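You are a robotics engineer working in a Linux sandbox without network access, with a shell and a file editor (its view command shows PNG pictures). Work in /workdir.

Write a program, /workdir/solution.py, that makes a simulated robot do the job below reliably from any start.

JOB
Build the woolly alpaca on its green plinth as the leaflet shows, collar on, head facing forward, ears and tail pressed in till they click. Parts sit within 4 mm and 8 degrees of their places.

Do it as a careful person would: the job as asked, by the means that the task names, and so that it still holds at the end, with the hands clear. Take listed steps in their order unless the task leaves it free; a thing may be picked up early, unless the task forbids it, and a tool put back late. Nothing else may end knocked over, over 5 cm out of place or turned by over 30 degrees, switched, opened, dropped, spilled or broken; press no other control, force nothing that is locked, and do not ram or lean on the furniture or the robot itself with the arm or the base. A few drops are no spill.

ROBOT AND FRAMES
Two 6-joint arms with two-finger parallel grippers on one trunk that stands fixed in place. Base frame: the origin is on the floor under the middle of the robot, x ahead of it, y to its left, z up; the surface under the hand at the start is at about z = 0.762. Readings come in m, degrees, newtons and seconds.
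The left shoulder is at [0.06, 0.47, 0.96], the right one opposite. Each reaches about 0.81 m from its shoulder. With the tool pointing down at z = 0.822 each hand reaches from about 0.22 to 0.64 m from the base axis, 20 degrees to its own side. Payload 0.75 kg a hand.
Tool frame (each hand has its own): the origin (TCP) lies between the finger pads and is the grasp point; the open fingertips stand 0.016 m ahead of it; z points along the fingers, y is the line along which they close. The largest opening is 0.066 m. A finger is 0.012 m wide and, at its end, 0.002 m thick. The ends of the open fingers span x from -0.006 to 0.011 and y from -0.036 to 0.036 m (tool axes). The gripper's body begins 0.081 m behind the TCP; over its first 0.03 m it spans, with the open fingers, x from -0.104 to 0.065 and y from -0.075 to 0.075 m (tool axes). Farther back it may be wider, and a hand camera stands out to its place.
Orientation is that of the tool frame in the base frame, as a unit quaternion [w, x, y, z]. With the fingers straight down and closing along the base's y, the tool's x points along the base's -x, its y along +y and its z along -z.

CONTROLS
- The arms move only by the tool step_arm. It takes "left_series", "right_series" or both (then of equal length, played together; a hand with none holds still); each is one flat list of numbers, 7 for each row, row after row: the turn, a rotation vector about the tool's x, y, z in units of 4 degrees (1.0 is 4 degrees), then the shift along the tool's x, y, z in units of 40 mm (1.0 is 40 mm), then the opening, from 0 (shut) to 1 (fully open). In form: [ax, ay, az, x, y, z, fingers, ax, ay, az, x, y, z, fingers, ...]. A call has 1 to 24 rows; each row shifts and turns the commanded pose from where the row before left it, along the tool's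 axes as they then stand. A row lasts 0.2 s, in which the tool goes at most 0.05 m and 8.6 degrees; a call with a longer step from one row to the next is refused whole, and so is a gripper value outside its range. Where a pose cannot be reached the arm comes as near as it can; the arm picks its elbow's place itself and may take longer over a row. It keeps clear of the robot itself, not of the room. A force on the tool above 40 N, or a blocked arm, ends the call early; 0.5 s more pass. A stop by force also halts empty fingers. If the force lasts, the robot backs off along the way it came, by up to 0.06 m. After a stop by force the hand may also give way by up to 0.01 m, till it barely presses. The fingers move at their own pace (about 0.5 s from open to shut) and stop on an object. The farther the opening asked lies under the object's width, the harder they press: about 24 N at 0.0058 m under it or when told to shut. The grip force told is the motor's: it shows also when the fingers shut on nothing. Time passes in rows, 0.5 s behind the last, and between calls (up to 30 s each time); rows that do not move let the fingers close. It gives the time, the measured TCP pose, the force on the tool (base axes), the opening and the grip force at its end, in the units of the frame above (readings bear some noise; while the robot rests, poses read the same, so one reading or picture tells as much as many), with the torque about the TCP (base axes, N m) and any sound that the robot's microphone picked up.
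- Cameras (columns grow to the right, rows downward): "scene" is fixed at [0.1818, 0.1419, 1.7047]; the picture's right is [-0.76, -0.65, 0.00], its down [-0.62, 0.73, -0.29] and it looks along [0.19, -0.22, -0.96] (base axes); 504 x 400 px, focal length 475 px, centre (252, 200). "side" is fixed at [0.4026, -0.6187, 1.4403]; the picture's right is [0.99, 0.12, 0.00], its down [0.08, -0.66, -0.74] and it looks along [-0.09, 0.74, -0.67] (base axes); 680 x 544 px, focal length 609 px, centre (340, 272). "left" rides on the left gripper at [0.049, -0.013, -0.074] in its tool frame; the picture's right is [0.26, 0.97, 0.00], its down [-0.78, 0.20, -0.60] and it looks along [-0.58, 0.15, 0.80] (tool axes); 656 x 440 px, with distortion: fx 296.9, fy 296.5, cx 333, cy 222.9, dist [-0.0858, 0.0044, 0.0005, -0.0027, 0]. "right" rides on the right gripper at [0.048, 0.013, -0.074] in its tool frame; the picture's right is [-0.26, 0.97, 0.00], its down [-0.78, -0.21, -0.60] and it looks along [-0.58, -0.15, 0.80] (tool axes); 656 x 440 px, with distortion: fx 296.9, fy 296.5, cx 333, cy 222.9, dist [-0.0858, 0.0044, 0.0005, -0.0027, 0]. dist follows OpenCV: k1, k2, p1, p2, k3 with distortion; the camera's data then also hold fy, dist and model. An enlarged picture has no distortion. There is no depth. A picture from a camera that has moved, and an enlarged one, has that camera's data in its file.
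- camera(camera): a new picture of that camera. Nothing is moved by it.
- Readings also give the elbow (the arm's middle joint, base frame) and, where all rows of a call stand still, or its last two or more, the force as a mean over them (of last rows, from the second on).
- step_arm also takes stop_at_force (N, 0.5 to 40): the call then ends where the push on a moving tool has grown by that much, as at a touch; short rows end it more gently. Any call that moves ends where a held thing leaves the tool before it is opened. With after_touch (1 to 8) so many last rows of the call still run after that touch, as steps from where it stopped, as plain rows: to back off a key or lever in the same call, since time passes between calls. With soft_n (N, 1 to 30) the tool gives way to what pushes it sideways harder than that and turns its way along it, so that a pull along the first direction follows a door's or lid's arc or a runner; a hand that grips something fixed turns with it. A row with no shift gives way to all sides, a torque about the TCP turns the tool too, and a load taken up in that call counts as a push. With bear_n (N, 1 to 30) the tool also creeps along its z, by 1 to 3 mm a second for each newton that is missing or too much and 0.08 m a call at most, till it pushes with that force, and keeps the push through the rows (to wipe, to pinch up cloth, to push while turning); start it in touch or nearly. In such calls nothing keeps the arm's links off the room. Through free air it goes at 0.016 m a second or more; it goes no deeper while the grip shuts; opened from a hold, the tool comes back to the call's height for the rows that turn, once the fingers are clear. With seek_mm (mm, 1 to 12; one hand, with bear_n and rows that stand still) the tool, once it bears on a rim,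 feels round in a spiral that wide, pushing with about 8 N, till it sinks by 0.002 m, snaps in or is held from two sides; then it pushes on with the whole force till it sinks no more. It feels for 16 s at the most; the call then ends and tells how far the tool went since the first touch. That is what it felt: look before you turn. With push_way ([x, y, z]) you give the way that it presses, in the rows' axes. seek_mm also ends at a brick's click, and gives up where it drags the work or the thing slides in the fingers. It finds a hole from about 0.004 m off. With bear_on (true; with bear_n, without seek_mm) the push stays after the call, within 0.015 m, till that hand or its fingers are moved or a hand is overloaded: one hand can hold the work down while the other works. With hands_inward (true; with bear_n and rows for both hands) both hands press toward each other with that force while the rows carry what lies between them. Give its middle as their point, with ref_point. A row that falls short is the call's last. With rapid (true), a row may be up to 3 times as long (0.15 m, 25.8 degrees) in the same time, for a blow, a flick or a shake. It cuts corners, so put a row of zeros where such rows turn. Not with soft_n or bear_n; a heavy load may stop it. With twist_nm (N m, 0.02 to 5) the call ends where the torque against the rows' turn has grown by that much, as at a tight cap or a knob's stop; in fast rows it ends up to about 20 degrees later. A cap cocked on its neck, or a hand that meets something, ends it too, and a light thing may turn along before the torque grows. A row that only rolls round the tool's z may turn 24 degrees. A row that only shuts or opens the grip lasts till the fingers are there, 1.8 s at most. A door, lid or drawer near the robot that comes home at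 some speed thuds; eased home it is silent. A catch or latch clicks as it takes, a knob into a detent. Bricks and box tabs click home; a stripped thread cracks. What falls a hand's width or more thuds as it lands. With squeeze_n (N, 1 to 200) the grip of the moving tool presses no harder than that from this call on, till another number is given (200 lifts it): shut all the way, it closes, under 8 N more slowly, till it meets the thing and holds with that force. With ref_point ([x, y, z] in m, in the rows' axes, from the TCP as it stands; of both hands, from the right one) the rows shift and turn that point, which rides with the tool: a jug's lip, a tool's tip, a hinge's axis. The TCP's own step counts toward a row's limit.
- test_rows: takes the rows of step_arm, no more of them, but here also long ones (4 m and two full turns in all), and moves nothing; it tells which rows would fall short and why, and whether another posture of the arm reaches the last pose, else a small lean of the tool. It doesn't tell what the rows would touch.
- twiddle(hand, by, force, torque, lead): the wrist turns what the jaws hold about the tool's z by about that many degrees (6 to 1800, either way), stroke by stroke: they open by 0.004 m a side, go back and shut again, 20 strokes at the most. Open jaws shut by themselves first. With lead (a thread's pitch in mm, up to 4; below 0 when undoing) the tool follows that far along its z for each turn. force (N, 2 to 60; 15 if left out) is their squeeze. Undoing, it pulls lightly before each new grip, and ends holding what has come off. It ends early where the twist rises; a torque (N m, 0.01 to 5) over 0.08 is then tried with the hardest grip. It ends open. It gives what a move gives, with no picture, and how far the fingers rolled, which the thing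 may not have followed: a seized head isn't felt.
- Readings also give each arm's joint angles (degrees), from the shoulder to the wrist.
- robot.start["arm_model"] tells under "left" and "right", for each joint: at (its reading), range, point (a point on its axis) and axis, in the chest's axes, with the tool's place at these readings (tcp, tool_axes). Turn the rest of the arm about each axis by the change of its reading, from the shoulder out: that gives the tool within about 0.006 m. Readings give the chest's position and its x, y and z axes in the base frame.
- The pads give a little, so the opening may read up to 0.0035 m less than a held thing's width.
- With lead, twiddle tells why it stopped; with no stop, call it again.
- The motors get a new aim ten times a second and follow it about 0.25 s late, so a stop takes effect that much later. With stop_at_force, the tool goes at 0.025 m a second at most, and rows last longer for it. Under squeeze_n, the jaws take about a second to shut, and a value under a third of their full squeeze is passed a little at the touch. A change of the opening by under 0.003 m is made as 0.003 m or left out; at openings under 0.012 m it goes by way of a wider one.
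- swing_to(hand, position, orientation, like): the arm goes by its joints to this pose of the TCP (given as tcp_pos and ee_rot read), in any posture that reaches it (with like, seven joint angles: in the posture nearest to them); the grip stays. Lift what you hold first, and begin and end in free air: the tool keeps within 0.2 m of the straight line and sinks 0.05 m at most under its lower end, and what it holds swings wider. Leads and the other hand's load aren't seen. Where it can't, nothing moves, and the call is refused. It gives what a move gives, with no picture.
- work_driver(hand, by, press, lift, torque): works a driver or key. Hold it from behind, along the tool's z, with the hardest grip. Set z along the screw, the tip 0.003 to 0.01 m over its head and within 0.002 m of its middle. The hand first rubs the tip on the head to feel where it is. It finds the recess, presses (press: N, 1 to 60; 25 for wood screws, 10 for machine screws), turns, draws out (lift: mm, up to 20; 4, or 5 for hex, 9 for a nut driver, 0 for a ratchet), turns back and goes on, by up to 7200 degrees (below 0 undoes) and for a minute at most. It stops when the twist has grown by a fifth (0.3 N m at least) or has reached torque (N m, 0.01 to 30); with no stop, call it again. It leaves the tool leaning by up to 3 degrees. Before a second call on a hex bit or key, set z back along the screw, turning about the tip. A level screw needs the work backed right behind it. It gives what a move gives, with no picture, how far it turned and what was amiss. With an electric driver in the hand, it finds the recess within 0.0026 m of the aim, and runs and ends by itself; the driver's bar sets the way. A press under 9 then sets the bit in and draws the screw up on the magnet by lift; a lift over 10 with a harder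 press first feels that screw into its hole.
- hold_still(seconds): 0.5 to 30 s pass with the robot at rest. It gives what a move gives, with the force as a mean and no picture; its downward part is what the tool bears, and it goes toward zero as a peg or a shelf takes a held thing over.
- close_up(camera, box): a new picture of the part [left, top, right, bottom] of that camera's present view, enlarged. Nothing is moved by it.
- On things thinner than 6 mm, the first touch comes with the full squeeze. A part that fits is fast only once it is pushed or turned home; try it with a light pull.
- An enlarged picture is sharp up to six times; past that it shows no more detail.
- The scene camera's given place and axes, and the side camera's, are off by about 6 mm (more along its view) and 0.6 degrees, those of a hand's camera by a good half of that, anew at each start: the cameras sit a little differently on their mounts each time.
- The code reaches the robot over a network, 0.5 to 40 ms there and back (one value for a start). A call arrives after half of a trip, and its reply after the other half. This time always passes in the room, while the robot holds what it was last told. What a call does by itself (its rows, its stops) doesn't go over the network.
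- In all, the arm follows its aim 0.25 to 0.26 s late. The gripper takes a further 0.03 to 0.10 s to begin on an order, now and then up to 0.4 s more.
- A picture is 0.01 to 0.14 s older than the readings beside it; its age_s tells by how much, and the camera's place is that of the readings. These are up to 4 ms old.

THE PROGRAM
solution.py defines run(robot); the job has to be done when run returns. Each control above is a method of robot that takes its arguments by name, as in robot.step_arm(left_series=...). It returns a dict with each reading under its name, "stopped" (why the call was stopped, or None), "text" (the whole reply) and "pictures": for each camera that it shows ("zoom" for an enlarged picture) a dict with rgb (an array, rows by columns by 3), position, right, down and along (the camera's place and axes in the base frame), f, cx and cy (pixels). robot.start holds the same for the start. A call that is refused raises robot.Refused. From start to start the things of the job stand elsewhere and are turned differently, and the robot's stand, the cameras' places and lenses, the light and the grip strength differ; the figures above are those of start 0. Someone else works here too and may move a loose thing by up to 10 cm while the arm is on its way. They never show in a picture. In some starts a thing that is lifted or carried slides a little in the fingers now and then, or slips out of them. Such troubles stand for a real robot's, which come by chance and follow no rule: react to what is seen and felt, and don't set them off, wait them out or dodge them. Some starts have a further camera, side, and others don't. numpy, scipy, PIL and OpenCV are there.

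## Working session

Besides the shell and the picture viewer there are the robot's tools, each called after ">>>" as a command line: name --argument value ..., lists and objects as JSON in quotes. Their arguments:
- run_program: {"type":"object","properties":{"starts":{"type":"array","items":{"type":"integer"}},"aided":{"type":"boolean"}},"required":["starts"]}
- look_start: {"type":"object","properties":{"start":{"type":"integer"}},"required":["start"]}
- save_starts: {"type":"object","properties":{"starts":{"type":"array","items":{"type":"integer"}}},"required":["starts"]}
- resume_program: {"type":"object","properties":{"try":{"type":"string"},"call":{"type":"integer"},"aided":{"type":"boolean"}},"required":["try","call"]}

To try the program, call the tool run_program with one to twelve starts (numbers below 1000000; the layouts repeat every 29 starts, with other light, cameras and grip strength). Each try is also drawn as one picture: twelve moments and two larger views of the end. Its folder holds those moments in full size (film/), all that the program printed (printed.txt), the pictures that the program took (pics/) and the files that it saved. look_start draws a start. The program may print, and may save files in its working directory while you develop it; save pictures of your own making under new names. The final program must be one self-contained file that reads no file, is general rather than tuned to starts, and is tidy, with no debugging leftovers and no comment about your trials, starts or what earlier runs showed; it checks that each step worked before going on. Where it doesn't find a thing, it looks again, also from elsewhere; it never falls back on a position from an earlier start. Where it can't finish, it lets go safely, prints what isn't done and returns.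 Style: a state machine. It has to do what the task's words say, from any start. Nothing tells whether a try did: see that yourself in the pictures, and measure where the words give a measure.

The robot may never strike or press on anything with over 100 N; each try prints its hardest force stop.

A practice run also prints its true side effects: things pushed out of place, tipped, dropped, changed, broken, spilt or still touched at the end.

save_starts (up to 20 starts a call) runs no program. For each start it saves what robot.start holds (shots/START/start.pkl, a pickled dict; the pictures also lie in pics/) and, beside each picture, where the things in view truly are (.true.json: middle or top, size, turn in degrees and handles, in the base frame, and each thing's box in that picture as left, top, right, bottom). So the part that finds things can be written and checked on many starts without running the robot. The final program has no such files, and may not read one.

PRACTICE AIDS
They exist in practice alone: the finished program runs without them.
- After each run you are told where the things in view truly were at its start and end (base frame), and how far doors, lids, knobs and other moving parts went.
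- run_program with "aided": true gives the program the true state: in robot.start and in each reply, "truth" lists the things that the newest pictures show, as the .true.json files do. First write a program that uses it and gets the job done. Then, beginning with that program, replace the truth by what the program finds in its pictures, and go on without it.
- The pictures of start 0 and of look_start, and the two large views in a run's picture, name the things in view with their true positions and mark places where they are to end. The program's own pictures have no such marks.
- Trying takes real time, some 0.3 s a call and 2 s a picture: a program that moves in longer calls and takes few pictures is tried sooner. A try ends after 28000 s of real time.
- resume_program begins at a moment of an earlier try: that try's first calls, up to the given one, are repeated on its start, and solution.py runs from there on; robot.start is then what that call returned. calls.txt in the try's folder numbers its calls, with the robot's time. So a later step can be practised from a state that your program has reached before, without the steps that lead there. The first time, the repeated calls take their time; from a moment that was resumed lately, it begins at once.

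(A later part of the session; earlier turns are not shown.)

```bash
cd /workdir && cat src/h_job.py
```

```text
# ----------------------------------------------------------------------------------------------
# The job
# ----------------------------------------------------------------------------------------------

PRESS_FORCES = (6, 11, 15, 18, 21, 24, 27, 30)
WRIGGLES = (0, 0, 1 / 3, -1 / 3, 2 / 3, -2 / 3, 1, -1)
EAR_SHOULDER = 19.8 * MM * UP
FINGER_EDGES = np.array([(-3.5, 0, 11.5), (9.5, 0, 11.5)]) * MM
MOST_MISSES, MOST_TRIES, MOST_SURVEYS, MOST_STATES = 6, 26, 45, 1200


class State(Enum):
    SURVEY = auto()
    FORESEE = auto()
    EXAMINE = auto()
    CHOOSE = auto()
    REACH = auto()
    SHOVE = auto()
    TAKE = auto()
    CARRY = auto()
    ALIGN = auto()
    INSERT = auto()
    PRESS = auto()
    RELEASE = auto()
    CHECK = auto()
    RECOVER = auto()
    INSPECT = auto()
    GIVE_UP = auto()
    DONE = auto()


def offset_from(seat, part):
    """How far the part's leading point is from its place in the seat, and by what angle the part is askew."""
    entry = np.array(HANDLING[part.name].entry) * MM
    local = inverse(seat_pose(seat)) @ part.world
    askew = norm(rot_log(local[:3, :3])) if HANDLING[part.name].turns == 1 else angle_between(local[:3, 2], UP)
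    return apply(local, entry) - entry, askew


class Job:
    """Builds the alpaca: each state is a method that gives the next one."""

    def __init__(self, robot):
        self.place = Workplace(robot)
        self.seated, self.tries, self.surveys, self.inspections = {}, Counter(), 0, 0
        self.part = self.grasp = self.setting = self.eye = None
        self.misses, self.leeway, self.within_reach = 0, 0.0, {}

    @property
    def arm(self):
        return self.grasp.arm

    @property
    def holding(self):
        return self.grasp is not None and self.arm.held is not None

    def run(self):
        actions = {State.SURVEY: self.survey, State.FORESEE: self.foresee, State.EXAMINE: self.examine,
                   State.CHOOSE: self.choose, State.REACH: self.reach, State.SHOVE: self.shove, State.TAKE: self.take,
                   State.CARRY: self.carry, State.ALIGN: self.align, State.INSERT: self.insert, State.PRESS: self.press,
                   State.RELEASE: self.release, State.CHECK: self.check, State.RECOVER: self.recover,
                   State.INSPECT: self.inspect, State.GIVE_UP: self.give_up}
        state, count = State.SURVEY, 0
        while state is not State.DONE:
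            count += 1
            if count > MOST_STATES:
                state = State.GIVE_UP
            try:
                state = actions[state]()
            except (Halted, self.place.robot.Refused, np.linalg.LinAlgError):
                state = State.DONE if state is State.GIVE_UP else State.RECOVER

    # What is to be done

    def open_steps(self):
        """The steps that are not done: the kind of part, and its free seats."""
        steps = []
        for name, base, holes in STEPS:
            taken = [seat.local[:3, 3] for seat in self.seated.values() if seat.name == name]
            free = [hole for hole in holes if all(norm(np.array(hole) * MM - place) > MM for place in taken)]
            if free:
                steps.append((name, seats_on(name, self.place.named(base)[0], free)))
        return steps

    def loose(self, name):
        return [t for t in self.place.named(name) if t not in self.seated]

    def planner(self, part, leeway=0.0):
        return Planner(part, self.place.things, self.place.arms, self.leeway + leeway)

    def stages(self, seat):
        """Supposes a part in the seat. Gives for each later part how awkward its seat is, that seat, and the things
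        that stand by then."""
        things = [t for t in self.place.things if t.name not in HANDLING or t in self.seated]
        built = {seat.name: Frame(seat.name, seat.local, seat.base, SHAPES[seat.name])}
        things.append(built[seat.name])
        for name, seats in self.open_steps():
            seats = [s._replace(base=built.get(s.base.name, s.base)) for s in seats
                     if name != "leg" and (name != seat.name or norm((s.local - seat.local)[:3, 3]) > MM)]
            while seats:
                planner = Planner(Frame(name, shape=SHAPES[name]), things, self.place.arms)
                costs = [min((option[0] for option in planner.suitable([s])), default=10) for s in seats]
                hardest = seats.pop(int(np.argmax(costs)))
                yield max(costs), hardest, list(things)
                built[name] = Frame(name, hardest.local, hardest.base, SHAPES[name])
                things.append(built[name])

    def ranked(self, name, seats):
        """The seats, those first that leave the most room for what comes later."""
        if name == "leg":
            source = np.mean([middle(t) for t in self.loose(name)], axis=0)
            shoulder = min((arm.origin for arm in self.place.arms), key=lambda origin: norm(origin - source))
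            return sorted(seats, key=lambda seat: -norm(seat_pose(seat)[:3, 3] - shoulder))
        return sorted(seats, key=lambda seat: sum(stage[0] for stage in self.stages(seat)) if len(seats) > 1 else 0)

    def uncertain(self, step):
        """The parts for later steps that are not known to stay within reach while the alpaca grows."""
        return [t for t in self.place.things if t.name in HANDLING and t.name not in ("leg", "body", step)
                and t.parent is None and self.tries[t, "foreseen"] < 6
                and norm(middle(t) - self.within_reach.get((t, step), 0)) > 0.008]

    def neighbours(self, part, within):
        """The loose parts near the part, nearest first."""
        points = apply(part.world, part.shape.cloud(4))
        gaps = {t: Solids([t]).distances(points, within).min() for t in self.place.things
                if t.name in HANDLING and t is not part and t.parent is None}
        return sorted((t for t, gap in gaps.items() if gap < within), key=gaps.get)

    def burden(self, part):
        """The loose parts that lie on the part."""
        return [t for t in self.neighbours(part, 3 * MM)
                if t.name in SMALL and raised(t) > 3 * MM and middle(t)[2] > middle(part)[2] + 3 * MM]

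    def options(self, name, seats):
        """Ways to get on with a step, the best first: cost, grasp, setting and part."""
        parts = [t for t in self.loose(name) if t not in self.place.lost]
        begun = [t for t in parts if t.parent is seats[0].base]
        if begun:
            parts, seats = begun[:1], [min(seats, key=lambda seat: norm((seat.local - begun[0].local)[:3, 3])
                                           + 0.01 * offset_from(seat, begun[0])[1])]
        free = [t for t in parts if not self.burden(t)]
        for seat in self.ranked(name, seats):
            for limit in (7.0, 14.0):
                yield min(((*self.planner(t).direct([seat], limit), t) for t in free),
                          key=lambda option: option[0], default=(0, None))
                for part in free if self.tries[name, "moved"] < 2 * len(parts) + 3 and limit < 10 else ():
                    yield *self.planner(part).detour([seat], self.place.free_spots(part)), part
        for part in parts:
            for thing in self.burden(part) + self.neighbours(part, 0.035):
                yield *self.planner(thing).detour([], self.place.free_spots(thing)), thing
        for part in parts:
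            if part.parent is None and self.tries[part, "examined"]:
                yield *Shover(part, self.place.things, self.place.arms, self.leeway).shove(), part

    # Looking at the work, and handling it

    def look_at_part(self, radius):
        """Looks at the part from the hand that is to take it; tells whether it is there."""
        part = self.part
        return self.place.shows_part(self.place.snap(self.arm, ball(apply(part.world, hub(part)), radius)), part)

    def miss_part(self):
        """Notes that the part is not where it was thought to be; gives the next state."""
        if self.part.parent is None:
            self.place.mirages.append((self.part.name, apply(self.part.world, hub(self.part))))
            self.place.lose(self.part)
        return State.SURVEY

    def upset(self):
        """Whether the pictures have shown that something was moved."""
        self.tries["upset"] += self.place.upset
        return self.place.upset and self.tries["upset"] < MOST_TRIES

    def look_at_work(self, seat=None):
        """Looks at the part, and at the mouth of a seat, from its hand and from the watching one."""
        place, handling = self.place, HANDLING[self.part.name]
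        points, targets = [ball(p, 0.012) for p in apply(self.part.world, self.part.shape.cloud(20))], [self.part]
        if seat is not None and seat.base is not TABLE:
            points.append(ball(apply(seat_pose(seat), (handling.entry + handling.mouth * UP) * MM), 0.03))
            targets.insert(0, seat.base.chain()[-1])
        if self.holding:
            place.belief.loosen(self.part, 0.04 * jolt(self.part))
        shots = [place.snap(self.arm, np.vstack(points))]
        if self.eye is not None and seat is not None:
            shots.append(place.snap(self.eye, np.vstack(points), 6))
        return place.study(shots, targets)

    def seat_is_there(self, scores):
        base = self.setting.seat.base
        seen = [scores[t] for t in self.place.family(base.chain()[-1]) if t in scores and t is not self.part]
        return base is TABLE or (bool(seen) and scores.get(base, max(seen)) > FOUND)

    def hold(self):
        """The present hold, as the pictures have shown it."""
        return self.grasp.hold._replace(pose=inverse(self.part.local))

    def aim(self, height):
        """The tool's goal, and its leading point, for the part that high above its seat."""
        seat = self.setting.seat
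        goal = shifted(seat_pose(seat, self.setting.turn), height * UP) @ inverse(self.part.local)
        entry = self.grasp.hold.grip if seat.base is TABLE else np.array(HANDLING[self.part.name].entry) * MM
        return goal, apply(self.part.local, entry)

    def height(self):
        return -self.arm.miss(*self.aim(0.0))[2]

    def mouth(self):
        return 0.0 if self.setting.seat.base is TABLE else HANDLING[self.part.name].mouth * MM

    def slipped_out(self):
        return self.arm.width < 0.35 * self.grasp.hold.width * MM

    def approach(self):
        """Brings the hand over its grasp; its fingers move only once nothing is between them."""
        place, arm = self.place, self.arm
        if clearance(arm, arm.angles, 0, Solids(place.things), tips=False) < MM:
            place.park(arm)
        self.eye, arm.opening = None, self.grasp.opening
        if arm.opening == 0:
            arm.grip(0)
        if clearance(arm, self.grasp.angles, arm.opening, Solids(place.other(arm).limbs), tips=False) < 0.02:
            place.park(place.other(arm))
        place.travel(arm, self.grasp.hover)
        place.belief.loosen(self.part, 0.05 * jolt(self.part))

    def descend(self, goal):
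        """Lowers the fingertips the last bit of the way, lightly; tells whether they got there."""
        self.arm.settle(shifted(goal, 0.006 * UP), FINGERTIP, 1.2 * MM, 0.008, 4)
        self.arm.settle(goal, FINGERTIP, 1.1 * MM, 0.004, 3, push=0)
        miss = self.arm.miss(goal, FINGERTIP)
        return norm(miss[:2]) < 2.7 * MM and miss[2] > -4.5 * MM

    def take_by_tip(self):
        """Takes a standing ear by its tapering tip, where the fingers cannot slide down it."""
        arm, standing, tool = self.arm, self.part.world, self.arm.tool.world
        shift = apply(standing, EAR_SHOULDER) - min(apply(tool, FINGER_EDGES), key=lambda point: point[2])
        for drop in 0.0, 3 * MM, shift[2]:
            arm.grip(self.setting.opening)
            goal = shifted(tool, shift - drop * UP)
            arm.rise(arm.miss(goal, FINGERTIP)[2] - 2 * MM, 0.008)
            arm.settle(goal, FINGERTIP, 0.8 * MM, tries=5, push=0)
            arm.grip(0)
            if arm.width > 4 * MM:
                break
            arm.rise(0.006, 0.006)
        self.part.local = inverse(arm.tool.world) @ standing

    def put_back(self):
        """Lets the part go where it was taken from."""
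        arm = self.arm
        self.place.travel(arm, self.grasp.hover)
        arm.line(arm.pose_at(self.grasp.angles)[:3, 3] + 3 * MM * UP - arm.tool.world[:3, 3], 0.012)
        arm.grip(self.grasp.opening)
        arm.held = None
        self.place.lose(self.part)
        arm.line(0.04 * UP, 0.015)

    # The states

    def survey(self):
        """Finds out where everything is: from overhead, and from the hands for what that doesn't show."""
        place = self.place
        self.surveys, self.eye = self.surveys + 1, None
        if self.surveys > MOST_SURVEYS:
            return State.GIVE_UP
        if self.holding:
            place.travel(self.arm, self.grasp.hover)
        for arm in sorted(place.arms, key=lambda a: -a.tool.world[2, 3]) * 2:
            place.park(arm)
        place.take_stock(place.survey_shot())
        for arm in place.arms:
            if arm not in place.calibrated and place.named("plinth")[0] not in place.lost:
                place.calibrate(arm)
        needed = [name for name, _ in self.open_steps()[:1]] + ["plinth"]
        wanted = [t for t in place.lost if t.parent is None and (t.name != "parts rack" or self.surveys == 1)
                  and (self.tries[t, "sought"] < 3 or t.name in needed)]
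        if wanted:
            place.sweep(wanted)
        for thing in wanted:
            self.tries[thing, "sought"] = (self.tries[thing, "sought"] + 1) * (thing in place.lost)
        self.seated, place.upset = {t: seat for t, seat in self.seated.items() if t.parent is seat.base}, False
        unfound = any(t.name in HANDLING and self.tries[t, "sought"] == 1 for t in wanted)
        if unfound or len(place.calibrated) < len(place.arms):
            return State.SURVEY
        return State.CARRY if self.holding else State.CHOOSE

    def foresee(self):
        """Moves a loose part now, if the grown alpaca would make it hard to take when its turn comes."""
        steps = self.open_steps()
        seat = self.ranked(*next(step for step in steps if step[0] != "leg"))[0]
        stages = {stage[1].name: stage[1:] for stage in self.stages(seat)}
        for part in self.uncertain(steps[0][0]):
            seat, things = stages.get(part.name, (None, []))
            later = Planner(part, things, self.place.arms, -2 * MM)
            cost = 0 if seat is None or self.burden(part) else later.easiest(7)
            if cost > 2 and (cost >= 7 or cost > self.planner(part, -2 * MM).easiest(7) + 2):
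                self.part = part
                self.tries[part, "foreseen"] += 1
                if not self.tries[part, "examined"]:
                    return State.EXAMINE
                _, grasp, setting = self.planner(part).detour([seat], self.place.free_spots(part), later)
                if grasp:
                    self.grasp, self.setting = grasp, setting
                    return State.REACH
            self.within_reach[part, steps[0][0]] = middle(part)
        return State.CHOOSE

    def examine(self):
        """Looks closely at a part that was seen only faintly, or seems hard to take; it may not lie as it seemed."""
        self.tries[self.part, "examined"] += 1
        self.place.glimpsed.discard(self.part)
        return State.CHOOSE if self.place.confirm(self.part) else self.miss_part()

    def choose(self):
        """Picks the next part, and the way to bring it to its seat or to a better place on the table."""
        steps = self.open_steps()
        if not steps:
            return State.INSPECT
        name, seats = steps[0]
        self.leeway = np.clip(0.5 * (self.tries[name, len(seats)] - 2), 0, 2) * MM
        if self.upset():
            return State.SURVEY
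        faint = [t for t in self.place.things if t in self.place.glimpsed and t.name != name]
        if faint:
            self.part = faint[0]
            return State.EXAMINE
        if seats[0].base not in self.place.lost and self.uncertain(name):
            return State.FORESEE
        self.tries[name, len(seats)] += 1
        if self.tries[name, len(seats)] > MOST_TRIES:
            return State.GIVE_UP
        if seats[0].base not in self.place.lost:
            for option in self.options(name, seats):
                if option[1] is not None:
                    _, self.grasp, self.setting, self.part = option
                    if self.tries[self.part, "failed"] > 2 * self.tries[self.part, "examined"] + 1:
                        return State.EXAMINE
                    if self.setting.seat.name == "shove":
                        return State.SHOVE
                    self.tries[name, "moved"] += self.setting.seat.base is TABLE
                    return State.REACH
        parts = [t for t in self.loose(name) if t not in self.place.lost]
        if not parts or self.tries[name, len(seats)] % 2 == 0:
            return State.SURVEY
        self.part = min(parts, key=lambda part: self.tries[part, "examined"])
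        return State.EXAMINE

    def reach(self):
        """Brings the open hand over the part, and down around it."""
        arm, part, hold = self.arm, self.part, self.grasp.hold
        self.approach()
        if not self.look_at_part(0.06):
            return self.miss_part()
        if self.upset():
            return State.SURVEY
        for above in (0.012, 0.0):
            goal = part.world @ hold.pose
            angles = arm.posture_near(goal, arm.angles)
            if angles is None or self.planner(part, 0.9 * MM).try_grasp(arm, hold, angles)[1] is None:
                arm.line(0.025 * UP)
                return State.CHOOSE
            if above and not (arm.settle(shifted(goal, above * UP), FINGERTIP, 1.5 * MM)
                              and self.look_at_part(0.04)):
                return State.RECOVER
        return State.TAKE if self.descend(goal) else State.RECOVER

    def shove(self):
        """Sets the shut fingertips down behind the part, pushes it over the table, and goes back the same way."""
        arm, part = self.arm, self.part
        start, spot = part.world @ self.grasp.hold.pose, middle(part)
        shift = self.setting.seat.local[:3, 3] - part.world[:3, 3]
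        self.approach()
        if self.look_at_part(0.06) is False or norm(middle(part) - spot) > 6 * MM or self.upset():
            return State.SURVEY
        start = shifted(start, (middle(part) - spot) * (1, 1, 0))
        if not (arm.settle(shifted(start, 0.012 * UP), FINGERTIP, 1.5 * MM) and self.descend(start)):
            return State.RECOVER
        path = np.linspace(np.zeros(3), shift + 4 * MM * unit(shift), 3 + int(norm(shift) / 0.008))
        part.local = shifted(part.local, shift)
        self.place.lose(part)
        for step in [*path[1:], *path[-2::-2], path[0]]:
            arm.nudge(shifted(start, step), FINGERTIP, 0)
        arm.rise(0.012, 0.006)
        arm.line(max(arm.pose_at(self.grasp.hover)[2, 3] - arm.tool.world[2, 3], 0.02) * UP)
        return State.SURVEY

    def take(self):
        """Shuts the fingers, checks that they hold the part, and lifts it clear."""
        place, arm, part, hold = self.place, self.arm, self.part, self.grasp.hold
        arm.grip(0)
        if self.slipped_out() or not -5 * MM < arm.width - hold.width * MM < 3.5 * MM:
            arm.grip(self.grasp.opening)
            place.belief.loosen(part, jolt(part))
            return State.RECOVER
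        carrier, arm.held, arm.clicked, self.misses = part.parent, part, False, 0
        part.hang_on(arm.tool)
        part.local = shifted(part.local, (0, -apply(part.local, hold.grip)[1], 0))
        place.belief.restart(part, 0.2 * jolt(part))
        if carrier is not None:
            place.belief.loosen(carrier.chain()[-1], 0.15 * jolt(carrier.chain()[-1]))
        if carrier is self.setting.seat.base and self.height() < self.mouth() - 4 * MM:
            return State.INSERT
        arm.rise(0.006 if carrier is None else 0.018, 0.005)
        arm.line(max(arm.pose_at(self.grasp.hover)[2, 3] - arm.tool.world[2, 3], 0.02) * UP)
        self.look_at_work()
        return State.RECOVER if self.slipped_out() else State.CARRY

    def carry(self):
        """Takes the part over its seat, with the other hand posted to watch."""
        place, arm, seat = self.place, self.arm, self.setting.seat
        planner = self.planner(self.part)
        seats = [seat] if seat.base not in place.lost and self.misses <= MOST_MISSES else []
        self.setting = (planner.setting(arm, self.hold(), seats)[1]
                        or planner.put_down(arm, self.hold(), place.free_spots(self.part, 12)))
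        if self.setting is None:
            self.put_back()
            return State.SURVEY
        seat, eye, handling = self.setting.seat, place.other(arm), HANDLING[self.part.name]
        mouth = apply(seat_pose(seat), (handling.entry + (handling.mouth + 8) * UP) * MM)
        pegs = [apply(leg.world, (0, 0, 0.068)) for leg in place.named("leg")]
        points = np.array(pegs) if seat.name == "body" else ball(mouth, 0.005)
        postures = [self.setting.angles, self.setting.hover]
        self.eye = eye if seat.base is not TABLE and place.watch(eye, arm, postures, points) else None
        if self.eye is None:
            place.park(eye)
        place.travel(arm, self.setting.hover)
        return State.ALIGN

    def align(self):
        """Lines the part up just above the mouth of its seat, by what the two cameras show."""
        arm, seat = self.arm, self.setting.seat
        for above in (0.007, 0.003) if seat.base is not TABLE else (0.004,):
            scores = self.look_at_work(seat)
            if self.slipped_out():
                return State.RECOVER
            if not self.seat_is_there(scores) or self.upset():
                arm.line(0.03 * UP)
                return State.SURVEY
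            angles = arm.posture_near(self.aim(0.0)[0], arm.angles)
            if angles is None or norm(arm.miss(*self.aim(0.0))[3:]) > 6 * DEG and self.misses < 4:
                self.misses += 1
                arm.line(0.015 * UP)
                return State.CARRY
            arm.settle(*self.aim(self.mouth() + above), max(0.2 * above, 0.6 * MM))
        return State.INSERT

    def insert(self):
        """Lowers the part in short, light moves, and wriggles it where it sticks. Where it stays on the rim, it is
        lifted and lined up anew; one that stands firm in the mouth is let go, to settle by itself."""
        arm, mouth, stalls, turn = self.arm, self.mouth(), 0, self.setting.turn
        for _ in range(50):
            height = self.height()
            wriggle = HANDLING[self.part.name].wriggle * DEG * (2.5 * MM < height < mouth - 1.2 * MM)
            if height < 0.7 * MM or stalls >= (len(WRIGGLES) if wriggle else 3):
                break
            stride = 0.0022 if height > mouth - 5 * MM else 0.004 if height < 0.02 else 0.008
            turn = turn if stalls else self.setting.turn
            self.setting = self.setting._replace(turn=turn + WRIGGLES[stalls] * wriggle)
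            arm.nudge(*self.aim(max(height - stride, -MM)), push=min(0.01 + 0.8 * stalls, 3))
            stalls = stalls + 1 if height - self.height() < 0.25 * min(stride, height) else 0
        self.setting = self.setting._replace(turn=turn if stalls else self.setting.turn)
        if self.slipped_out():
            return State.RECOVER
        firm = self.part.name in ("neck", "body", "head") and self.misses >= 2
        if mouth and self.height() > mouth - (1.2 * MM if firm else 4 * MM):
            self.misses += 1
            arm.settle(*self.aim(max(mouth, self.height()) + 4 * MM), 1.5 * MM, tries=2, push=0)
            return State.ALIGN if self.misses <= MOST_MISSES else State.CARRY
        return State.PRESS if self.part.name in SMALL and mouth else State.RELEASE

    def press(self):
        """Presses an ear or the tail straight down, harder and harder, till it clicks."""
        arm = self.arm
        if self.part.name == "ear" and not arm.clicked:
            self.take_by_tip()
        for force in PRESS_FORCES:
            if arm.clicked or self.height() < -9 * MM:
                break
            arm.nudge(*self.aim(self.height() - MM), push=force)
        arm.nudge(*self.aim(self.height()), push=0)
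        return State.RELEASE

    def release(self):
        """Opens the fingers and draws them straight up, or back from under a part that stands on an edge."""
        place, arm, part, seat = self.place, self.arm, self.part, self.setting.seat
        arm.grip(self.setting.opening)
        part.hang_on(None if seat.base is TABLE else seat.base)
        arm.held = None
        if seat.name == "edge":
            arm.line(-0.045 * arm.tool.world[:3, 2], 0.008)
            arm.line(0.03 * UP)
            part.local = toppled(part)
            place.belief.restart(part, jolt(part))
            return State.SURVEY
        if seat.base is TABLE:
            part.local = seat_pose(seat, self.setting.turn)
        else:
            part.local = seat.local
            if arm.clicked and part.name in SMALL:
                self.seated[part] = seat
            place.belief.loosen(seat.base.chain()[-1], 0.06 * jolt(seat.base.chain()[-1]))
        place.belief.restart(part, (0.01 if arm.clicked else 0.3) * jolt(part))
        arm.rise(0.014, 0.007)
        arm.line(max(arm.pose_at(self.setting.hover)[2, 3] - arm.tool.world[2, 3] + 0.01, 0.025) * UP)
        return State.CHECK

    def check(self):
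        """Looks whether the part sits where it should; an ear or the tail has to have clicked, too."""
        part, seat = self.part, self.setting.seat
        if self.look_at_work(seat).get(part, 0) < FOUND and not self.place.confirm(part):
            self.place.lose(part)
            return State.SURVEY
        if seat.base is not TABLE and part not in self.seated:
            offset, askew = offset_from(seat, part)
            self.tries[part, "set"] += 1
            if norm(offset) < 2.5 * MM and askew < 6 * DEG and (part.name not in SMALL or self.tries[part, "set"] > 3):
                self.seated[part] = seat
        return State.CHOOSE

    def recover(self):
        """After a stop, a slip or a miss: gets the hand clear, and finds out how things stand."""
        self.tries["recover"] += 1
        if self.grasp is None or self.tries["recover"] > 2 * MOST_TRIES:
            return State.SURVEY if self.grasp is None else State.GIVE_UP
        arm = self.arm
        if self.holding and arm.clicked and self.part.name in SMALL and self.height() < 0.015:
            return State.RELEASE
        arm.failures.append(self.setting.angles if self.holding and self.setting else self.grasp.angles)
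        self.tries[self.part, "failed"] += 1
        if self.holding:
            arm.grip(0)
        if self.holding and self.slipped_out():
            arm.held, arm.opening = None, self.grasp.opening
            self.place.lose(self.part)
        if arm.tool.world[2, 3] < TABLE_Z + 0.3:
            arm.rise(0.012, 0.006)
            arm.line(0.04 * UP)
        return State.SURVEY

    def inspect(self):
        """Looks the finished alpaca over from both sides, and parks the arms."""
        place, centre, scores = self.place, middle(self.place.named("body")[0]) + 0.02 * UP, {}
        self.inspections += 1
        views = [(swing, elevation, 0, 0.28) for elevation in (30, 45) for swing in (0, 20, -20)]
        for arm in place.arms:
            if place.view(arm, centre, views):
                place.belief.loosen(arm.tool, spread(1.5, 0.6))
                for part, score in place.study([place.snap(arm, ball(centre, 0.14))], place.named("plinth")).items():
                    scores[part] = max(score, scores.get(part, 0))
        gone = [part for part in self.seated if scores.get(part, 0) < FOUND + 0.1 and not place.confirm(part)]
        off = [part for part, seat in self.seated.items()
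               if norm(offset_from(seat, part)[0]) > 3.5 * MM or offset_from(seat, part)[1] > 7 * DEG]
        if (gone or off) and self.inspections < 3:
            for part in gone:
                place.lose(part)
            for part in off:
                del self.seated[part]
            return State.SURVEY
        for arm in place.arms * 2:
            place.park(arm)
        if gone or off:
            print("Not done: these parts may not sit right:", ", ".join(part.name for part in gone + off))
        return State.DONE

    def give_up(self):
        """Puts down what is held, parks the arms and tells what is missing."""
        print("Not done:", ", ".join(name for name, _ in self.open_steps()) or "the last inspection")
        if self.holding:
            self.put_back()
        for arm in self.place.arms * 2:
            self.place.park(arm)
        return State.DONE


def run(robot):
    Job(robot).run()
```

>>> run_program --starts '[154,155,156,157,158,159,160,161]'

```text
start 154: the program ran to its end; ended at 777 s after 629 calls; force stops 0; side effects: none; picture: runs/033_start154/film.png
truly, at the start (base frame, m): alpaca plinth middle [0.401, -0.04, 0.773], turned 73.0 degrees; alpaca leg middle [0.439, 0.165, 0.811], turned -88.0 degrees; alpaca leg middle [0.492, 0.167, 0.811], turned -88.0 degrees; alpaca leg middle [0.441, 0.117, 0.811], turned -88.0 degrees; alpaca leg middle [0.494, 0.119, 0.811], turned -88.0 degrees; alpaca body middle [0.316, 0.148, 0.786], turned 136.0 degrees; alpaca neck middle [0.505, -0.1, 0.803], turned -166.0 degrees; beaded collar middle [0.257, -0.048, 0.767], turned -136.0 degrees; alpaca head middle [0.252, -0.186, 0.778], turned -113.0 degrees; alpaca ear middle [0.516, 0.058, 0.768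], turned -46.0 degrees; alpaca ear middle [0.27, -0.042, 0.779], turned 98.0 degrees; pompom tail middle [0.497, -0.192, 0.771], turned -108.0 degrees; parts rack middle [0.466, -0.262, 0.774], turned -78.0 degrees; leg rack middle [0.467, 0.142, 0.774], turned -88.0 degrees; folder middle [0.345, 0.429, 0.81], turned -88.0 degrees; woolly alpaca leaflet middle [0.666, -0.08, 0.895], turned -84.0 degrees
truly, at the end (base frame, m): alpaca plinth middle [0.401, -0.042, 0.773], turned 73.0 degrees; alpaca leg middle [0.377, -0.076, 0.809], turned 151.0 degrees; alpaca leg middle [0.425, -0.007, 0.809], turned -99.0 degrees; alpaca leg middle [0.402, -0.084, 0.809], turned 149.0 degrees; alpaca leg middle [0.4, 0.001, 0.809], turned -91.0 degrees; alpaca body middle [0.401, -0.041, 0.86], turned 74.0 degrees; alpaca neck middle [0.412, -0.003, 0.91], turned 164.0 degrees; beaded collar middle [0.412, -0.003, 0.887], turned 83.0 degrees; alpaca head middle [0.416, 0.009, 0.954], turned 75.0 degrees; alpaca ear middle [0.421, -0.008, 0.98], turned 112.0 degrees; alpaca ear middle [0.402, -0.003, 0.98], turned 119.0 degrees; pompom tail middle [0.388, -0.085, 0.89], turned -120.0 degrees; paste tub lid middle [0.36, 0.702, 0.908], turned -90.0 degrees; folder middle [0.345, 0.429, 0.81], turned -88.0 degrees; folder middle [0.345, 0.433, 0.8], turned -93.0 degrees; folder middle [0.345, 0.451, 0.79], turned -85.0 degrees

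start 155: the program ran to its end; ended at 723 s after 635 calls; force stops 0; side effects: none; picture: runs/033_start155/film.png
truly, at the start (base frame, m): alpaca plinth middle [0.421, 0.011, 0.773], turned 25.0 degrees; alpaca leg middle [0.389, 0.219, 0.811], turned -125.0 degrees; alpaca leg middle [0.434, 0.188, 0.811], turned -125.0 degrees; alpaca leg middle [0.362, 0.179, 0.811], turned -125.0 degrees; alpaca leg middle [0.406, 0.148, 0.811], turned -125.0 degrees; alpaca body middle [0.545, 0.2, 0.786], turned 93.0 degrees; alpaca neck middle [0.535, -0.03, 0.803], turned 1.0 degrees; beaded collar middle [0.27, -0.022, 0.767], turned 153.0 degrees; alpaca head middle [0.266, 0.157, 0.778], turned 118.0 degrees; alpaca ear middle [0.294, -0.179, 0.768], turned -158.0 degrees; alpaca ear middle [0.333, -0.235, 0.768], turned -91.0 degrees; pompom tail middle [0.531, -0.167, 0.771], turned -156.0 degrees; leg rack middle [0.398, 0.183, 0.774], turned -125.0 degrees; parts rack middle [0.415, -0.2, 0.774], turned -90.0 degrees; folder middle [0.345, 0.479, 0.81], turned -88.0 degrees; folder middle [0.345, 0.483, 0.8], turned -93.0 degrees
truly, at the end (base frame, m): alpaca plinth middle [0.421, 0.011, 0.773], turned 25.0 degrees; alpaca leg middle [0.379, 0.006, 0.809], turned -155.0 degrees; alpaca leg middle [0.39, -0.018, 0.809], turned 85.0 degrees; alpaca leg middle [0.452, 0.04, 0.809], turned -139.0 degrees; alpaca leg middle [0.463, 0.017, 0.809], turned -110.0 degrees; alpaca body middle [0.421, 0.011, 0.86], turned -155.0 degrees; alpaca neck middle [0.385, -0.006, 0.91], turned 25.0 degrees; beaded collar middle [0.385, -0.006, 0.887], turned 105.0 degrees; alpaca head middle [0.374, -0.011, 0.954], turned -156.0 degrees; alpaca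 ear middle [0.384, 0.004, 0.98], turned -48.0 degrees; alpaca ear middle [0.392, -0.013, 0.98], turned -116.0 degrees; pompom tail middle [0.463, 0.031, 0.89], turned -60.0 degrees; folder middle [0.345, 0.479, 0.81], turned -88.0 degrees; folder middle [0.345, 0.483, 0.8], turned -93.0 degrees; folder middle [0.345, 0.501, 0.79], turned -85.0 degrees; folder middle [0.345, 0.491, 0.778], turned -92.0 degrees

start 156: the program ran to its end; ended at 673 s after 569 calls; force stops 0; side effects: none; picture: runs/033_start156/film.png
truly, at the start (base frame, m): alpaca plinth middle [0.46, -0.103, 0.773], turned -65.0 degrees; alpaca leg middle [0.456, 0.121, 0.811], turned -73.0 degrees; alpaca leg middle [0.508, 0.137, 0.811], turned -73.0 degrees; alpaca leg middle [0.47, 0.075, 0.811], turned -73.0 degrees; alpaca leg middle [0.522, 0.091, 0.811], turned -73.0 degrees; alpaca body middle [0.318, 0.198, 0.786], turned 2.0 degrees; alpaca neck middle [0.312, 0.039, 0.803], turned 174.0 degrees; beaded collar middle [0.262, -0.256, 0.767], turned -152.0 degrees; alpaca head middle [0.309, -0.154, 0.778], turned 42.0 degrees; alpaca ear middle [0.27, 0.096, 0.768], turned 89.0 degrees; alpaca ear middle [0.379, 0.019, 0.768], turned 5.0 degrees; pompom tail middle [0.311, -0.006, 0.771], turned -19.0 degrees; leg rack middle [0.489, 0.106, 0.774], turned -73.0 degrees; parts rack middle [0.415, -0.25, 0.774], turned -90.0 degrees; folder middle [0.345, 0.429, 0.81], turned -88.0 degrees; folder middle [0.345, 0.433, 0.8], turned -93.0 degrees
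truly, at the end (base frame, m): alpaca plinth middle [0.461, -0.103, 0.773], turned -65.0 degrees; alpaca leg middle [0.432, -0.072, 0.809], turned 54.0 degrees; alpaca leg middle [0.456, -0.061, 0.809], turned -5.0 degrees; alpaca leg middle [0.489, -0.133, 0.809], turned -4.0 degrees; alpaca leg middle [0.466, -0.144, 0.809], turned -110.0 degrees; alpaca body middle [0.461, -0.102, 0.86], turned -65.0 degrees; alpaca neck middle [0.477, -0.139, 0.91], turned 114.0 degrees; beaded collar middle [0.477, -0.138, 0.887], turned 100.0 degrees; alpaca head middle [0.482, -0.15, 0.954], turned -66.0 degrees; alpaca ear middle [0.485, -0.132, 0.98], turned 138.0 degrees; alpaca ear middle [0.468, -0.14, 0.98], turned -144.0 degrees; pompom tail middle [0.441, -0.061, 0.89], turned -110.0 degrees; paste tub lid middle [0.36, 0.702, 0.908], turned -90.0 degrees; folder middle [0.345, 0.429, 0.81], turned -88.0 degrees; folder middle [0.345, 0.433, 0.8], turned -93.0 degrees; folder middle [0.345, 0.451, 0.79], turned -85.0 degrees

start 157: the program ran to its end; ended at 691 s after 590 calls; force stops 0; side effects: none; picture: runs/033_start157/film.png
truly, at the start (base frame, m): alpaca plinth middle [0.427, -0.125, 0.773], turned -90.0 degrees; alpaca leg middle [0.419, 0.107, 0.811], turned -110.0 degrees; alpaca leg middle [0.47, 0.088, 0.811], turned -110.0 degrees; alpaca leg middle [0.403, 0.062, 0.811], turned -110.0 degrees; alpaca leg middle [0.453, 0.043, 0.811], turned -110.0 degrees; alpaca body middle [0.296, -0.076, 0.786], turned -136.0 degrees; alpaca neck middle [0.355, -0.19, 0.803], turned 78.0 degrees; beaded collar middle [0.519, -0.208, 0.767], turned 101.0 degrees; alpaca head middle [0.541, -0.107, 0.778], turned 118.0 degrees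; alpaca ear middle [0.484, -0.019, 0.768], turned 115.0 degrees; alpaca ear middle [0.499, -0.26, 0.768], turned 170.0 degrees; pompom tail middle [0.27, -0.279, 0.771], turned 69.0 degrees; leg rack middle [0.436, 0.075, 0.774], turned -110.0 degrees; parts rack middle [0.452, -0.323, 0.774], turned -101.0 degrees; folder middle [0.345, 0.379, 0.81], turned -88.0 degrees; folder middle [0.345, 0.383, 0.8], turned -93.0 degrees
truly, at the end (base frame, m): alpaca plinth middle [0.429, -0.123, 0.773], turned -89.0 degrees; alpaca leg middle [0.417, -0.164, 0.809], turned -10.0 degrees; alpaca leg middle [0.415, -0.084, 0.809], turned -90.0 degrees; alpaca leg middle [0.441, -0.083, 0.809], turned -30.0 degrees; alpaca leg middle [0.443, -0.163, 0.809], turned -2.0 degrees; alpaca body middle [0.429, -0.123, 0.86], turned -89.0 degrees; alpaca neck middle [0.43, -0.163, 0.91], turned -179.0 degrees; beaded collar middle [0.43, -0.163, 0.887], turned 58.0 degrees; alpaca head middle [0.43, -0.175, 0.954], turned -90.0 degrees; alpaca ear middle [0.42, -0.16, 0.98], turned 141.0 degrees; alpaca ear middle [0.439, -0.16, 0.98], turned -139.0 degrees; pompom tail middle [0.427, -0.077, 0.89], turned -118.0 degrees; folder middle [0.345, 0.379, 0.81], turned -88.0 degrees; folder middle [0.345, 0.383, 0.8], turned -93.0 degrees; folder middle [0.345, 0.401, 0.79], turned -85.0 degrees; folder middle [0.345, 0.391, 0.778], turned -92.0 degrees

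start 158: the program ran to its end; ended at 766 s after 627 calls; force stops 0; side effects: none; picture: runs/033_start158/film.png
truly, at the start (base frame, m): alpaca plinth middle [0.435, -0.02, 0.773], turned -90.0 degrees; alpaca leg middle [0.46, 0.194, 0.811], turned -71.0 degrees; alpaca leg middle [0.511, 0.212, 0.811], turned -71.0 degrees; alpaca leg middle [0.476, 0.149, 0.811], turned -71.0 degrees; alpaca leg middle [0.527, 0.167, 0.811], turned -71.0 degrees; alpaca body middle [0.539, -0.105, 0.786], turned 99.0 degrees; alpaca neck middle [0.316, -0.014, 0.803], turned -107.0 degrees; beaded collar middle [0.338, -0.077, 0.767], turned -34.0 degrees; alpaca head middle [0.261, -0.184, 0.778], turned -176.0 degrees; alpaca ear middle [0.537, -0.203, 0.768], turned 32.0 degrees; alpaca ear middle [0.43, -0.133, 0.768], turned 138.0 degrees; pompom tail middle [0.431, 0.086, 0.771], turned -3.0 degrees; parts rack middle [0.415, -0.2, 0.774], turned -90.0 degrees; woolly alpaca leaflet middle [0.7, -0.017, 0.895], turned -87.0 degrees; leg rack middle [0.494, 0.18, 0.774], turned -71.0 degrees
truly, at the end (base frame, m): alpaca plinth middle [0.434, -0.02, 0.773], turned -90.0 degrees; alpaca leg middle [0.447, 0.02, 0.809], turned 127.0 degrees; alpaca leg middle [0.421, 0.02, 0.809], turned -175.0 degrees; alpaca leg middle [0.447, -0.06, 0.809], turned 180.0 degrees; alpaca leg middle [0.421, -0.06, 0.809], turned -44.0 degrees; alpaca body middle [0.434, -0.02, 0.86], turned 90.0 degrees; alpaca neck middle [0.434, 0.02, 0.91], turned -180.0 degrees; beaded collar middle [0.434, 0.02, 0.887], turned -34.0 degrees; alpaca head middle [0.434, 0.032, 0.954], turned 91.0 degrees; alpaca ear middle [0.424, 0.017, 0.98], turned -149.0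 degrees; alpaca ear middle [0.443, 0.017, 0.98], turned 105.0 degrees; pompom tail middle [0.434, -0.066, 0.89], turned 86.0 degrees; folder middle [0.345, 0.479, 0.81], turned -88.0 degrees; folder middle [0.345, 0.483, 0.8], turned -93.0 degrees; folder middle [0.345, 0.501, 0.79], turned -85.0 degrees; folder middle [0.345, 0.491, 0.778], turned -92.0 degrees

start 159: the program ran to its end; ended at 797 s after 688 calls; force stops 0; side effects: none; picture: runs/033_start159/film.png
truly, at the start (base frame, m): alpaca plinth middle [0.507, 0.04, 0.773], turned -87.0 degrees; alpaca leg middle [0.357, 0.288, 0.811], turned -89.0 degrees; alpaca leg middle [0.411, 0.289, 0.811], turned -89.0 degrees; alpaca leg middle [0.358, 0.24, 0.811], turned -89.0 degrees; alpaca leg middle [0.412, 0.241, 0.811], turned -89.0 degrees; alpaca body middle [0.276, 0.147, 0.786], turned -86.0 degrees; alpaca neck middle [0.269, 0.029, 0.803], turned 83.0 degrees; beaded collar middle [0.335, 0.029, 0.767], turned -114.0 degrees; alpaca head middle [0.579, -0.132, 0.778], turned -25.0 degrees; alpaca ear middle [0.28, -0.077, 0.768], turned -65.0 degrees; alpaca ear middle [0.372, -0.048, 0.768], turned 78.0 degrees; pompom tail middle [0.341, -0.092, 0.771], turned -37.0 degrees; parts rack middle [0.415, -0.1, 0.774], turned -90.0 degrees; leg rack middle [0.385, 0.265, 0.774], turned -89.0 degrees
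truly, at the end (base frame, m): alpaca plinth middle [0.507, 0.04, 0.773], turned -87.0 degrees; alpaca leg middle [0.492, 0.079, 0.809], turned 123.0 degrees; alpaca leg middle [0.496, -0.001, 0.809], turned 119.0 degrees; alpaca leg middle [0.518, 0.081, 0.809], turned 132.0 degrees; alpaca leg middle [0.522, 0.001, 0.809], turned 106.0 degrees; alpaca body middle [0.507, 0.04, 0.86], turned 93.0 degrees; alpaca neck middle [0.505, 0.08, 0.91], turned 3.0 degrees; beaded collar middle [0.505, 0.08, 0.887], turned -98.0 degrees; alpaca head middle [0.504, 0.092, 0.954], turned 93.0 degrees; alpaca ear middle [0.515, 0.077, 0.98], turned -113.0 degrees; alpaca ear middle [0.496, 0.076, 0.98], turned 109.0 degrees; pompom tail middle [0.509, -0.006, 0.89], turned 119.0 degrees; folder middle [0.345, 0.579, 0.81], turned -88.0 degrees; folder middle [0.345, 0.583, 0.8], turned -93.0 degrees; folder middle [0.345, 0.601, 0.79], turned -85.0 degrees; folder middle [0.345, 0.591, 0.778], turned -92.0 degrees

start 160: the program ran to its end; ended at 744 s after 608 calls; force stops 0; side effects: none; picture: runs/033_start160/film.png
truly, at the start (base frame, m): alpaca plinth middle [0.387, 0.01, 0.773], turned 5.0 degrees; alpaca leg middle [0.455, 0.233, 0.811], turned -67.0 degrees; alpaca leg middle [0.504, 0.254, 0.811], turned -67.0 degrees; alpaca leg middle [0.473, 0.188, 0.811], turned -67.0 degrees; alpaca leg middle [0.523, 0.21, 0.811], turned -67.0 degrees; alpaca body middle [0.323, 0.257, 0.786], turned -89.0 degrees; alpaca neck middle [0.491, -0.127, 0.803], turned -100.0 degrees; beaded collar middle [0.533, -0.051, 0.767], turned -103.0 degrees; alpaca head middle [0.259, 0.004, 0.778], turned -114.0 degrees; alpaca ear middle [0.32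, -0.131, 0.768], turned 130.0 degrees; alpaca ear middle [0.344, 0.132, 0.768], turned -49.0 degrees; pompom tail middle [0.545, 0.035, 0.771], turned 6.0 degrees; leg rack middle [0.489, 0.221, 0.774], turned -67.0 degrees; parts rack middle [0.415, -0.1, 0.774], turned -90.0 degrees; woolly alpaca leaflet middle [0.701, 0.064, 0.895], turned -89.0 degrees; folder middle [0.345, 0.579, 0.81], turned -88.0 degrees
truly, at the end (base frame, m): alpaca plinth middle [0.387, 0.011, 0.773], turned 5.0 degrees; alpaca leg middle [0.348, -0.006, 0.809], turned -70.0 degrees; alpaca leg middle [0.426, 0.027, 0.809], turned 36.0 degrees; alpaca leg middle [0.346, 0.02, 0.809], turned -86.0 degrees; alpaca leg middle [0.428, 0.001, 0.809], turned -71.0 degrees; alpaca body middle [0.387, 0.011, 0.86], turned -175.0 degrees; alpaca neck middle [0.347, 0.008, 0.91], turned 5.0 degrees; beaded collar middle [0.347, 0.008, 0.887], turned -100.0 degrees; alpaca head middle [0.336, 0.006, 0.954], turned -175.0 degrees; alpaca ear middle [0.351, -0.002, 0.98], turned -118.0 degrees; alpaca ear middle [0.35, 0.017, 0.98], turned 114.0 degrees; pompom tail middle [0.433, 0.015, 0.89], turned 39.0 degrees; folder middle [0.345, 0.579, 0.81], turned -88.0 degrees; folder middle [0.345, 0.583, 0.8], turned -93.0 degrees; folder middle [0.345, 0.601, 0.79], turned -85.0 degrees; folder middle [0.345, 0.591, 0.778], turned -92.0 degrees

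start 161: the program ran to its end; ended at 718 s after 570 calls; force stops 0; side effects: none; picture: runs/033_start161/film.png
truly, at the start (base frame, m): alpaca plinth middle [0.435, -0.02, 0.773], turned -90.0 degrees; alpaca leg middle [0.385, 0.234, 0.811], turned -91.0 degrees; alpaca leg middle [0.439, 0.232, 0.811], turned -91.0 degrees; alpaca leg middle [0.384, 0.186, 0.811], turned -91.0 degrees; alpaca leg middle [0.438, 0.185, 0.811], turned -91.0 degrees; alpaca body middle [0.285, 0.043, 0.786], turned 3.0 degrees; alpaca neck middle [0.489, -0.211, 0.803], turned 159.0 degrees; beaded collar middle [0.447, 0.105, 0.767], turned -107.0 degrees; alpaca head middle [0.521, 0.0, 0.778], turned -90.0 degrees; alpaca ear middle [0.324, -0.19, 0.768], turned 155.0 degrees; alpaca ear middle [0.275, -0.151, 0.768], turned -18.0 degrees; pompom tail middle [0.294, -0.037, 0.771], turned -23.0 degrees; leg rack middle [0.411, 0.209, 0.774], turned -91.0 degrees; parts rack middle [0.415, -0.2, 0.774], turned -90.0 degrees; woolly alpaca leaflet middle [0.705, -0.061, 0.895], turned -92.0 degrees; folder middle [0.345, 0.479, 0.81], turned -88.0 degrees
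truly, at the end (base frame, m): alpaca plinth middle [0.436, -0.022, 0.773], turned -90.0 degrees; alpaca leg middle [0.422, 0.018, 0.809], turned 136.0 degrees; alpaca leg middle [0.448, 0.019, 0.809], turned 121.0 degrees; alpaca leg middle [0.448, -0.062, 0.809], turned 106.0 degrees; alpaca leg middle [0.422, -0.062, 0.809], turned 135.0 degrees; alpaca body middle [0.435, -0.021, 0.86], turned 90.0 degrees; alpaca neck middle [0.435, 0.019, 0.91], turned 90.0 degrees; beaded collar middle [0.436, 0.018, 0.887], turned -74.0 degrees; alpaca head middle [0.435, 0.031, 0.954], turned 89.0 degrees; alpaca ear middle [0.426, 0.016, 0.98], turned -160.0 degrees; alpaca ear middle [0.445, 0.016, 0.98], turned -135.0 degrees; pompom tail middle [0.435, -0.067, 0.89], turned -133.0 degrees; folder middle [0.345, 0.479, 0.81], turned -88.0 degrees; folder middle [0.345, 0.483, 0.8], turned -93.0 degrees; folder middle [0.345, 0.501, 0.79], turned -85.0 degrees; folder middle [0.345, 0.491, 0.778], turned -92.0 degrees
```

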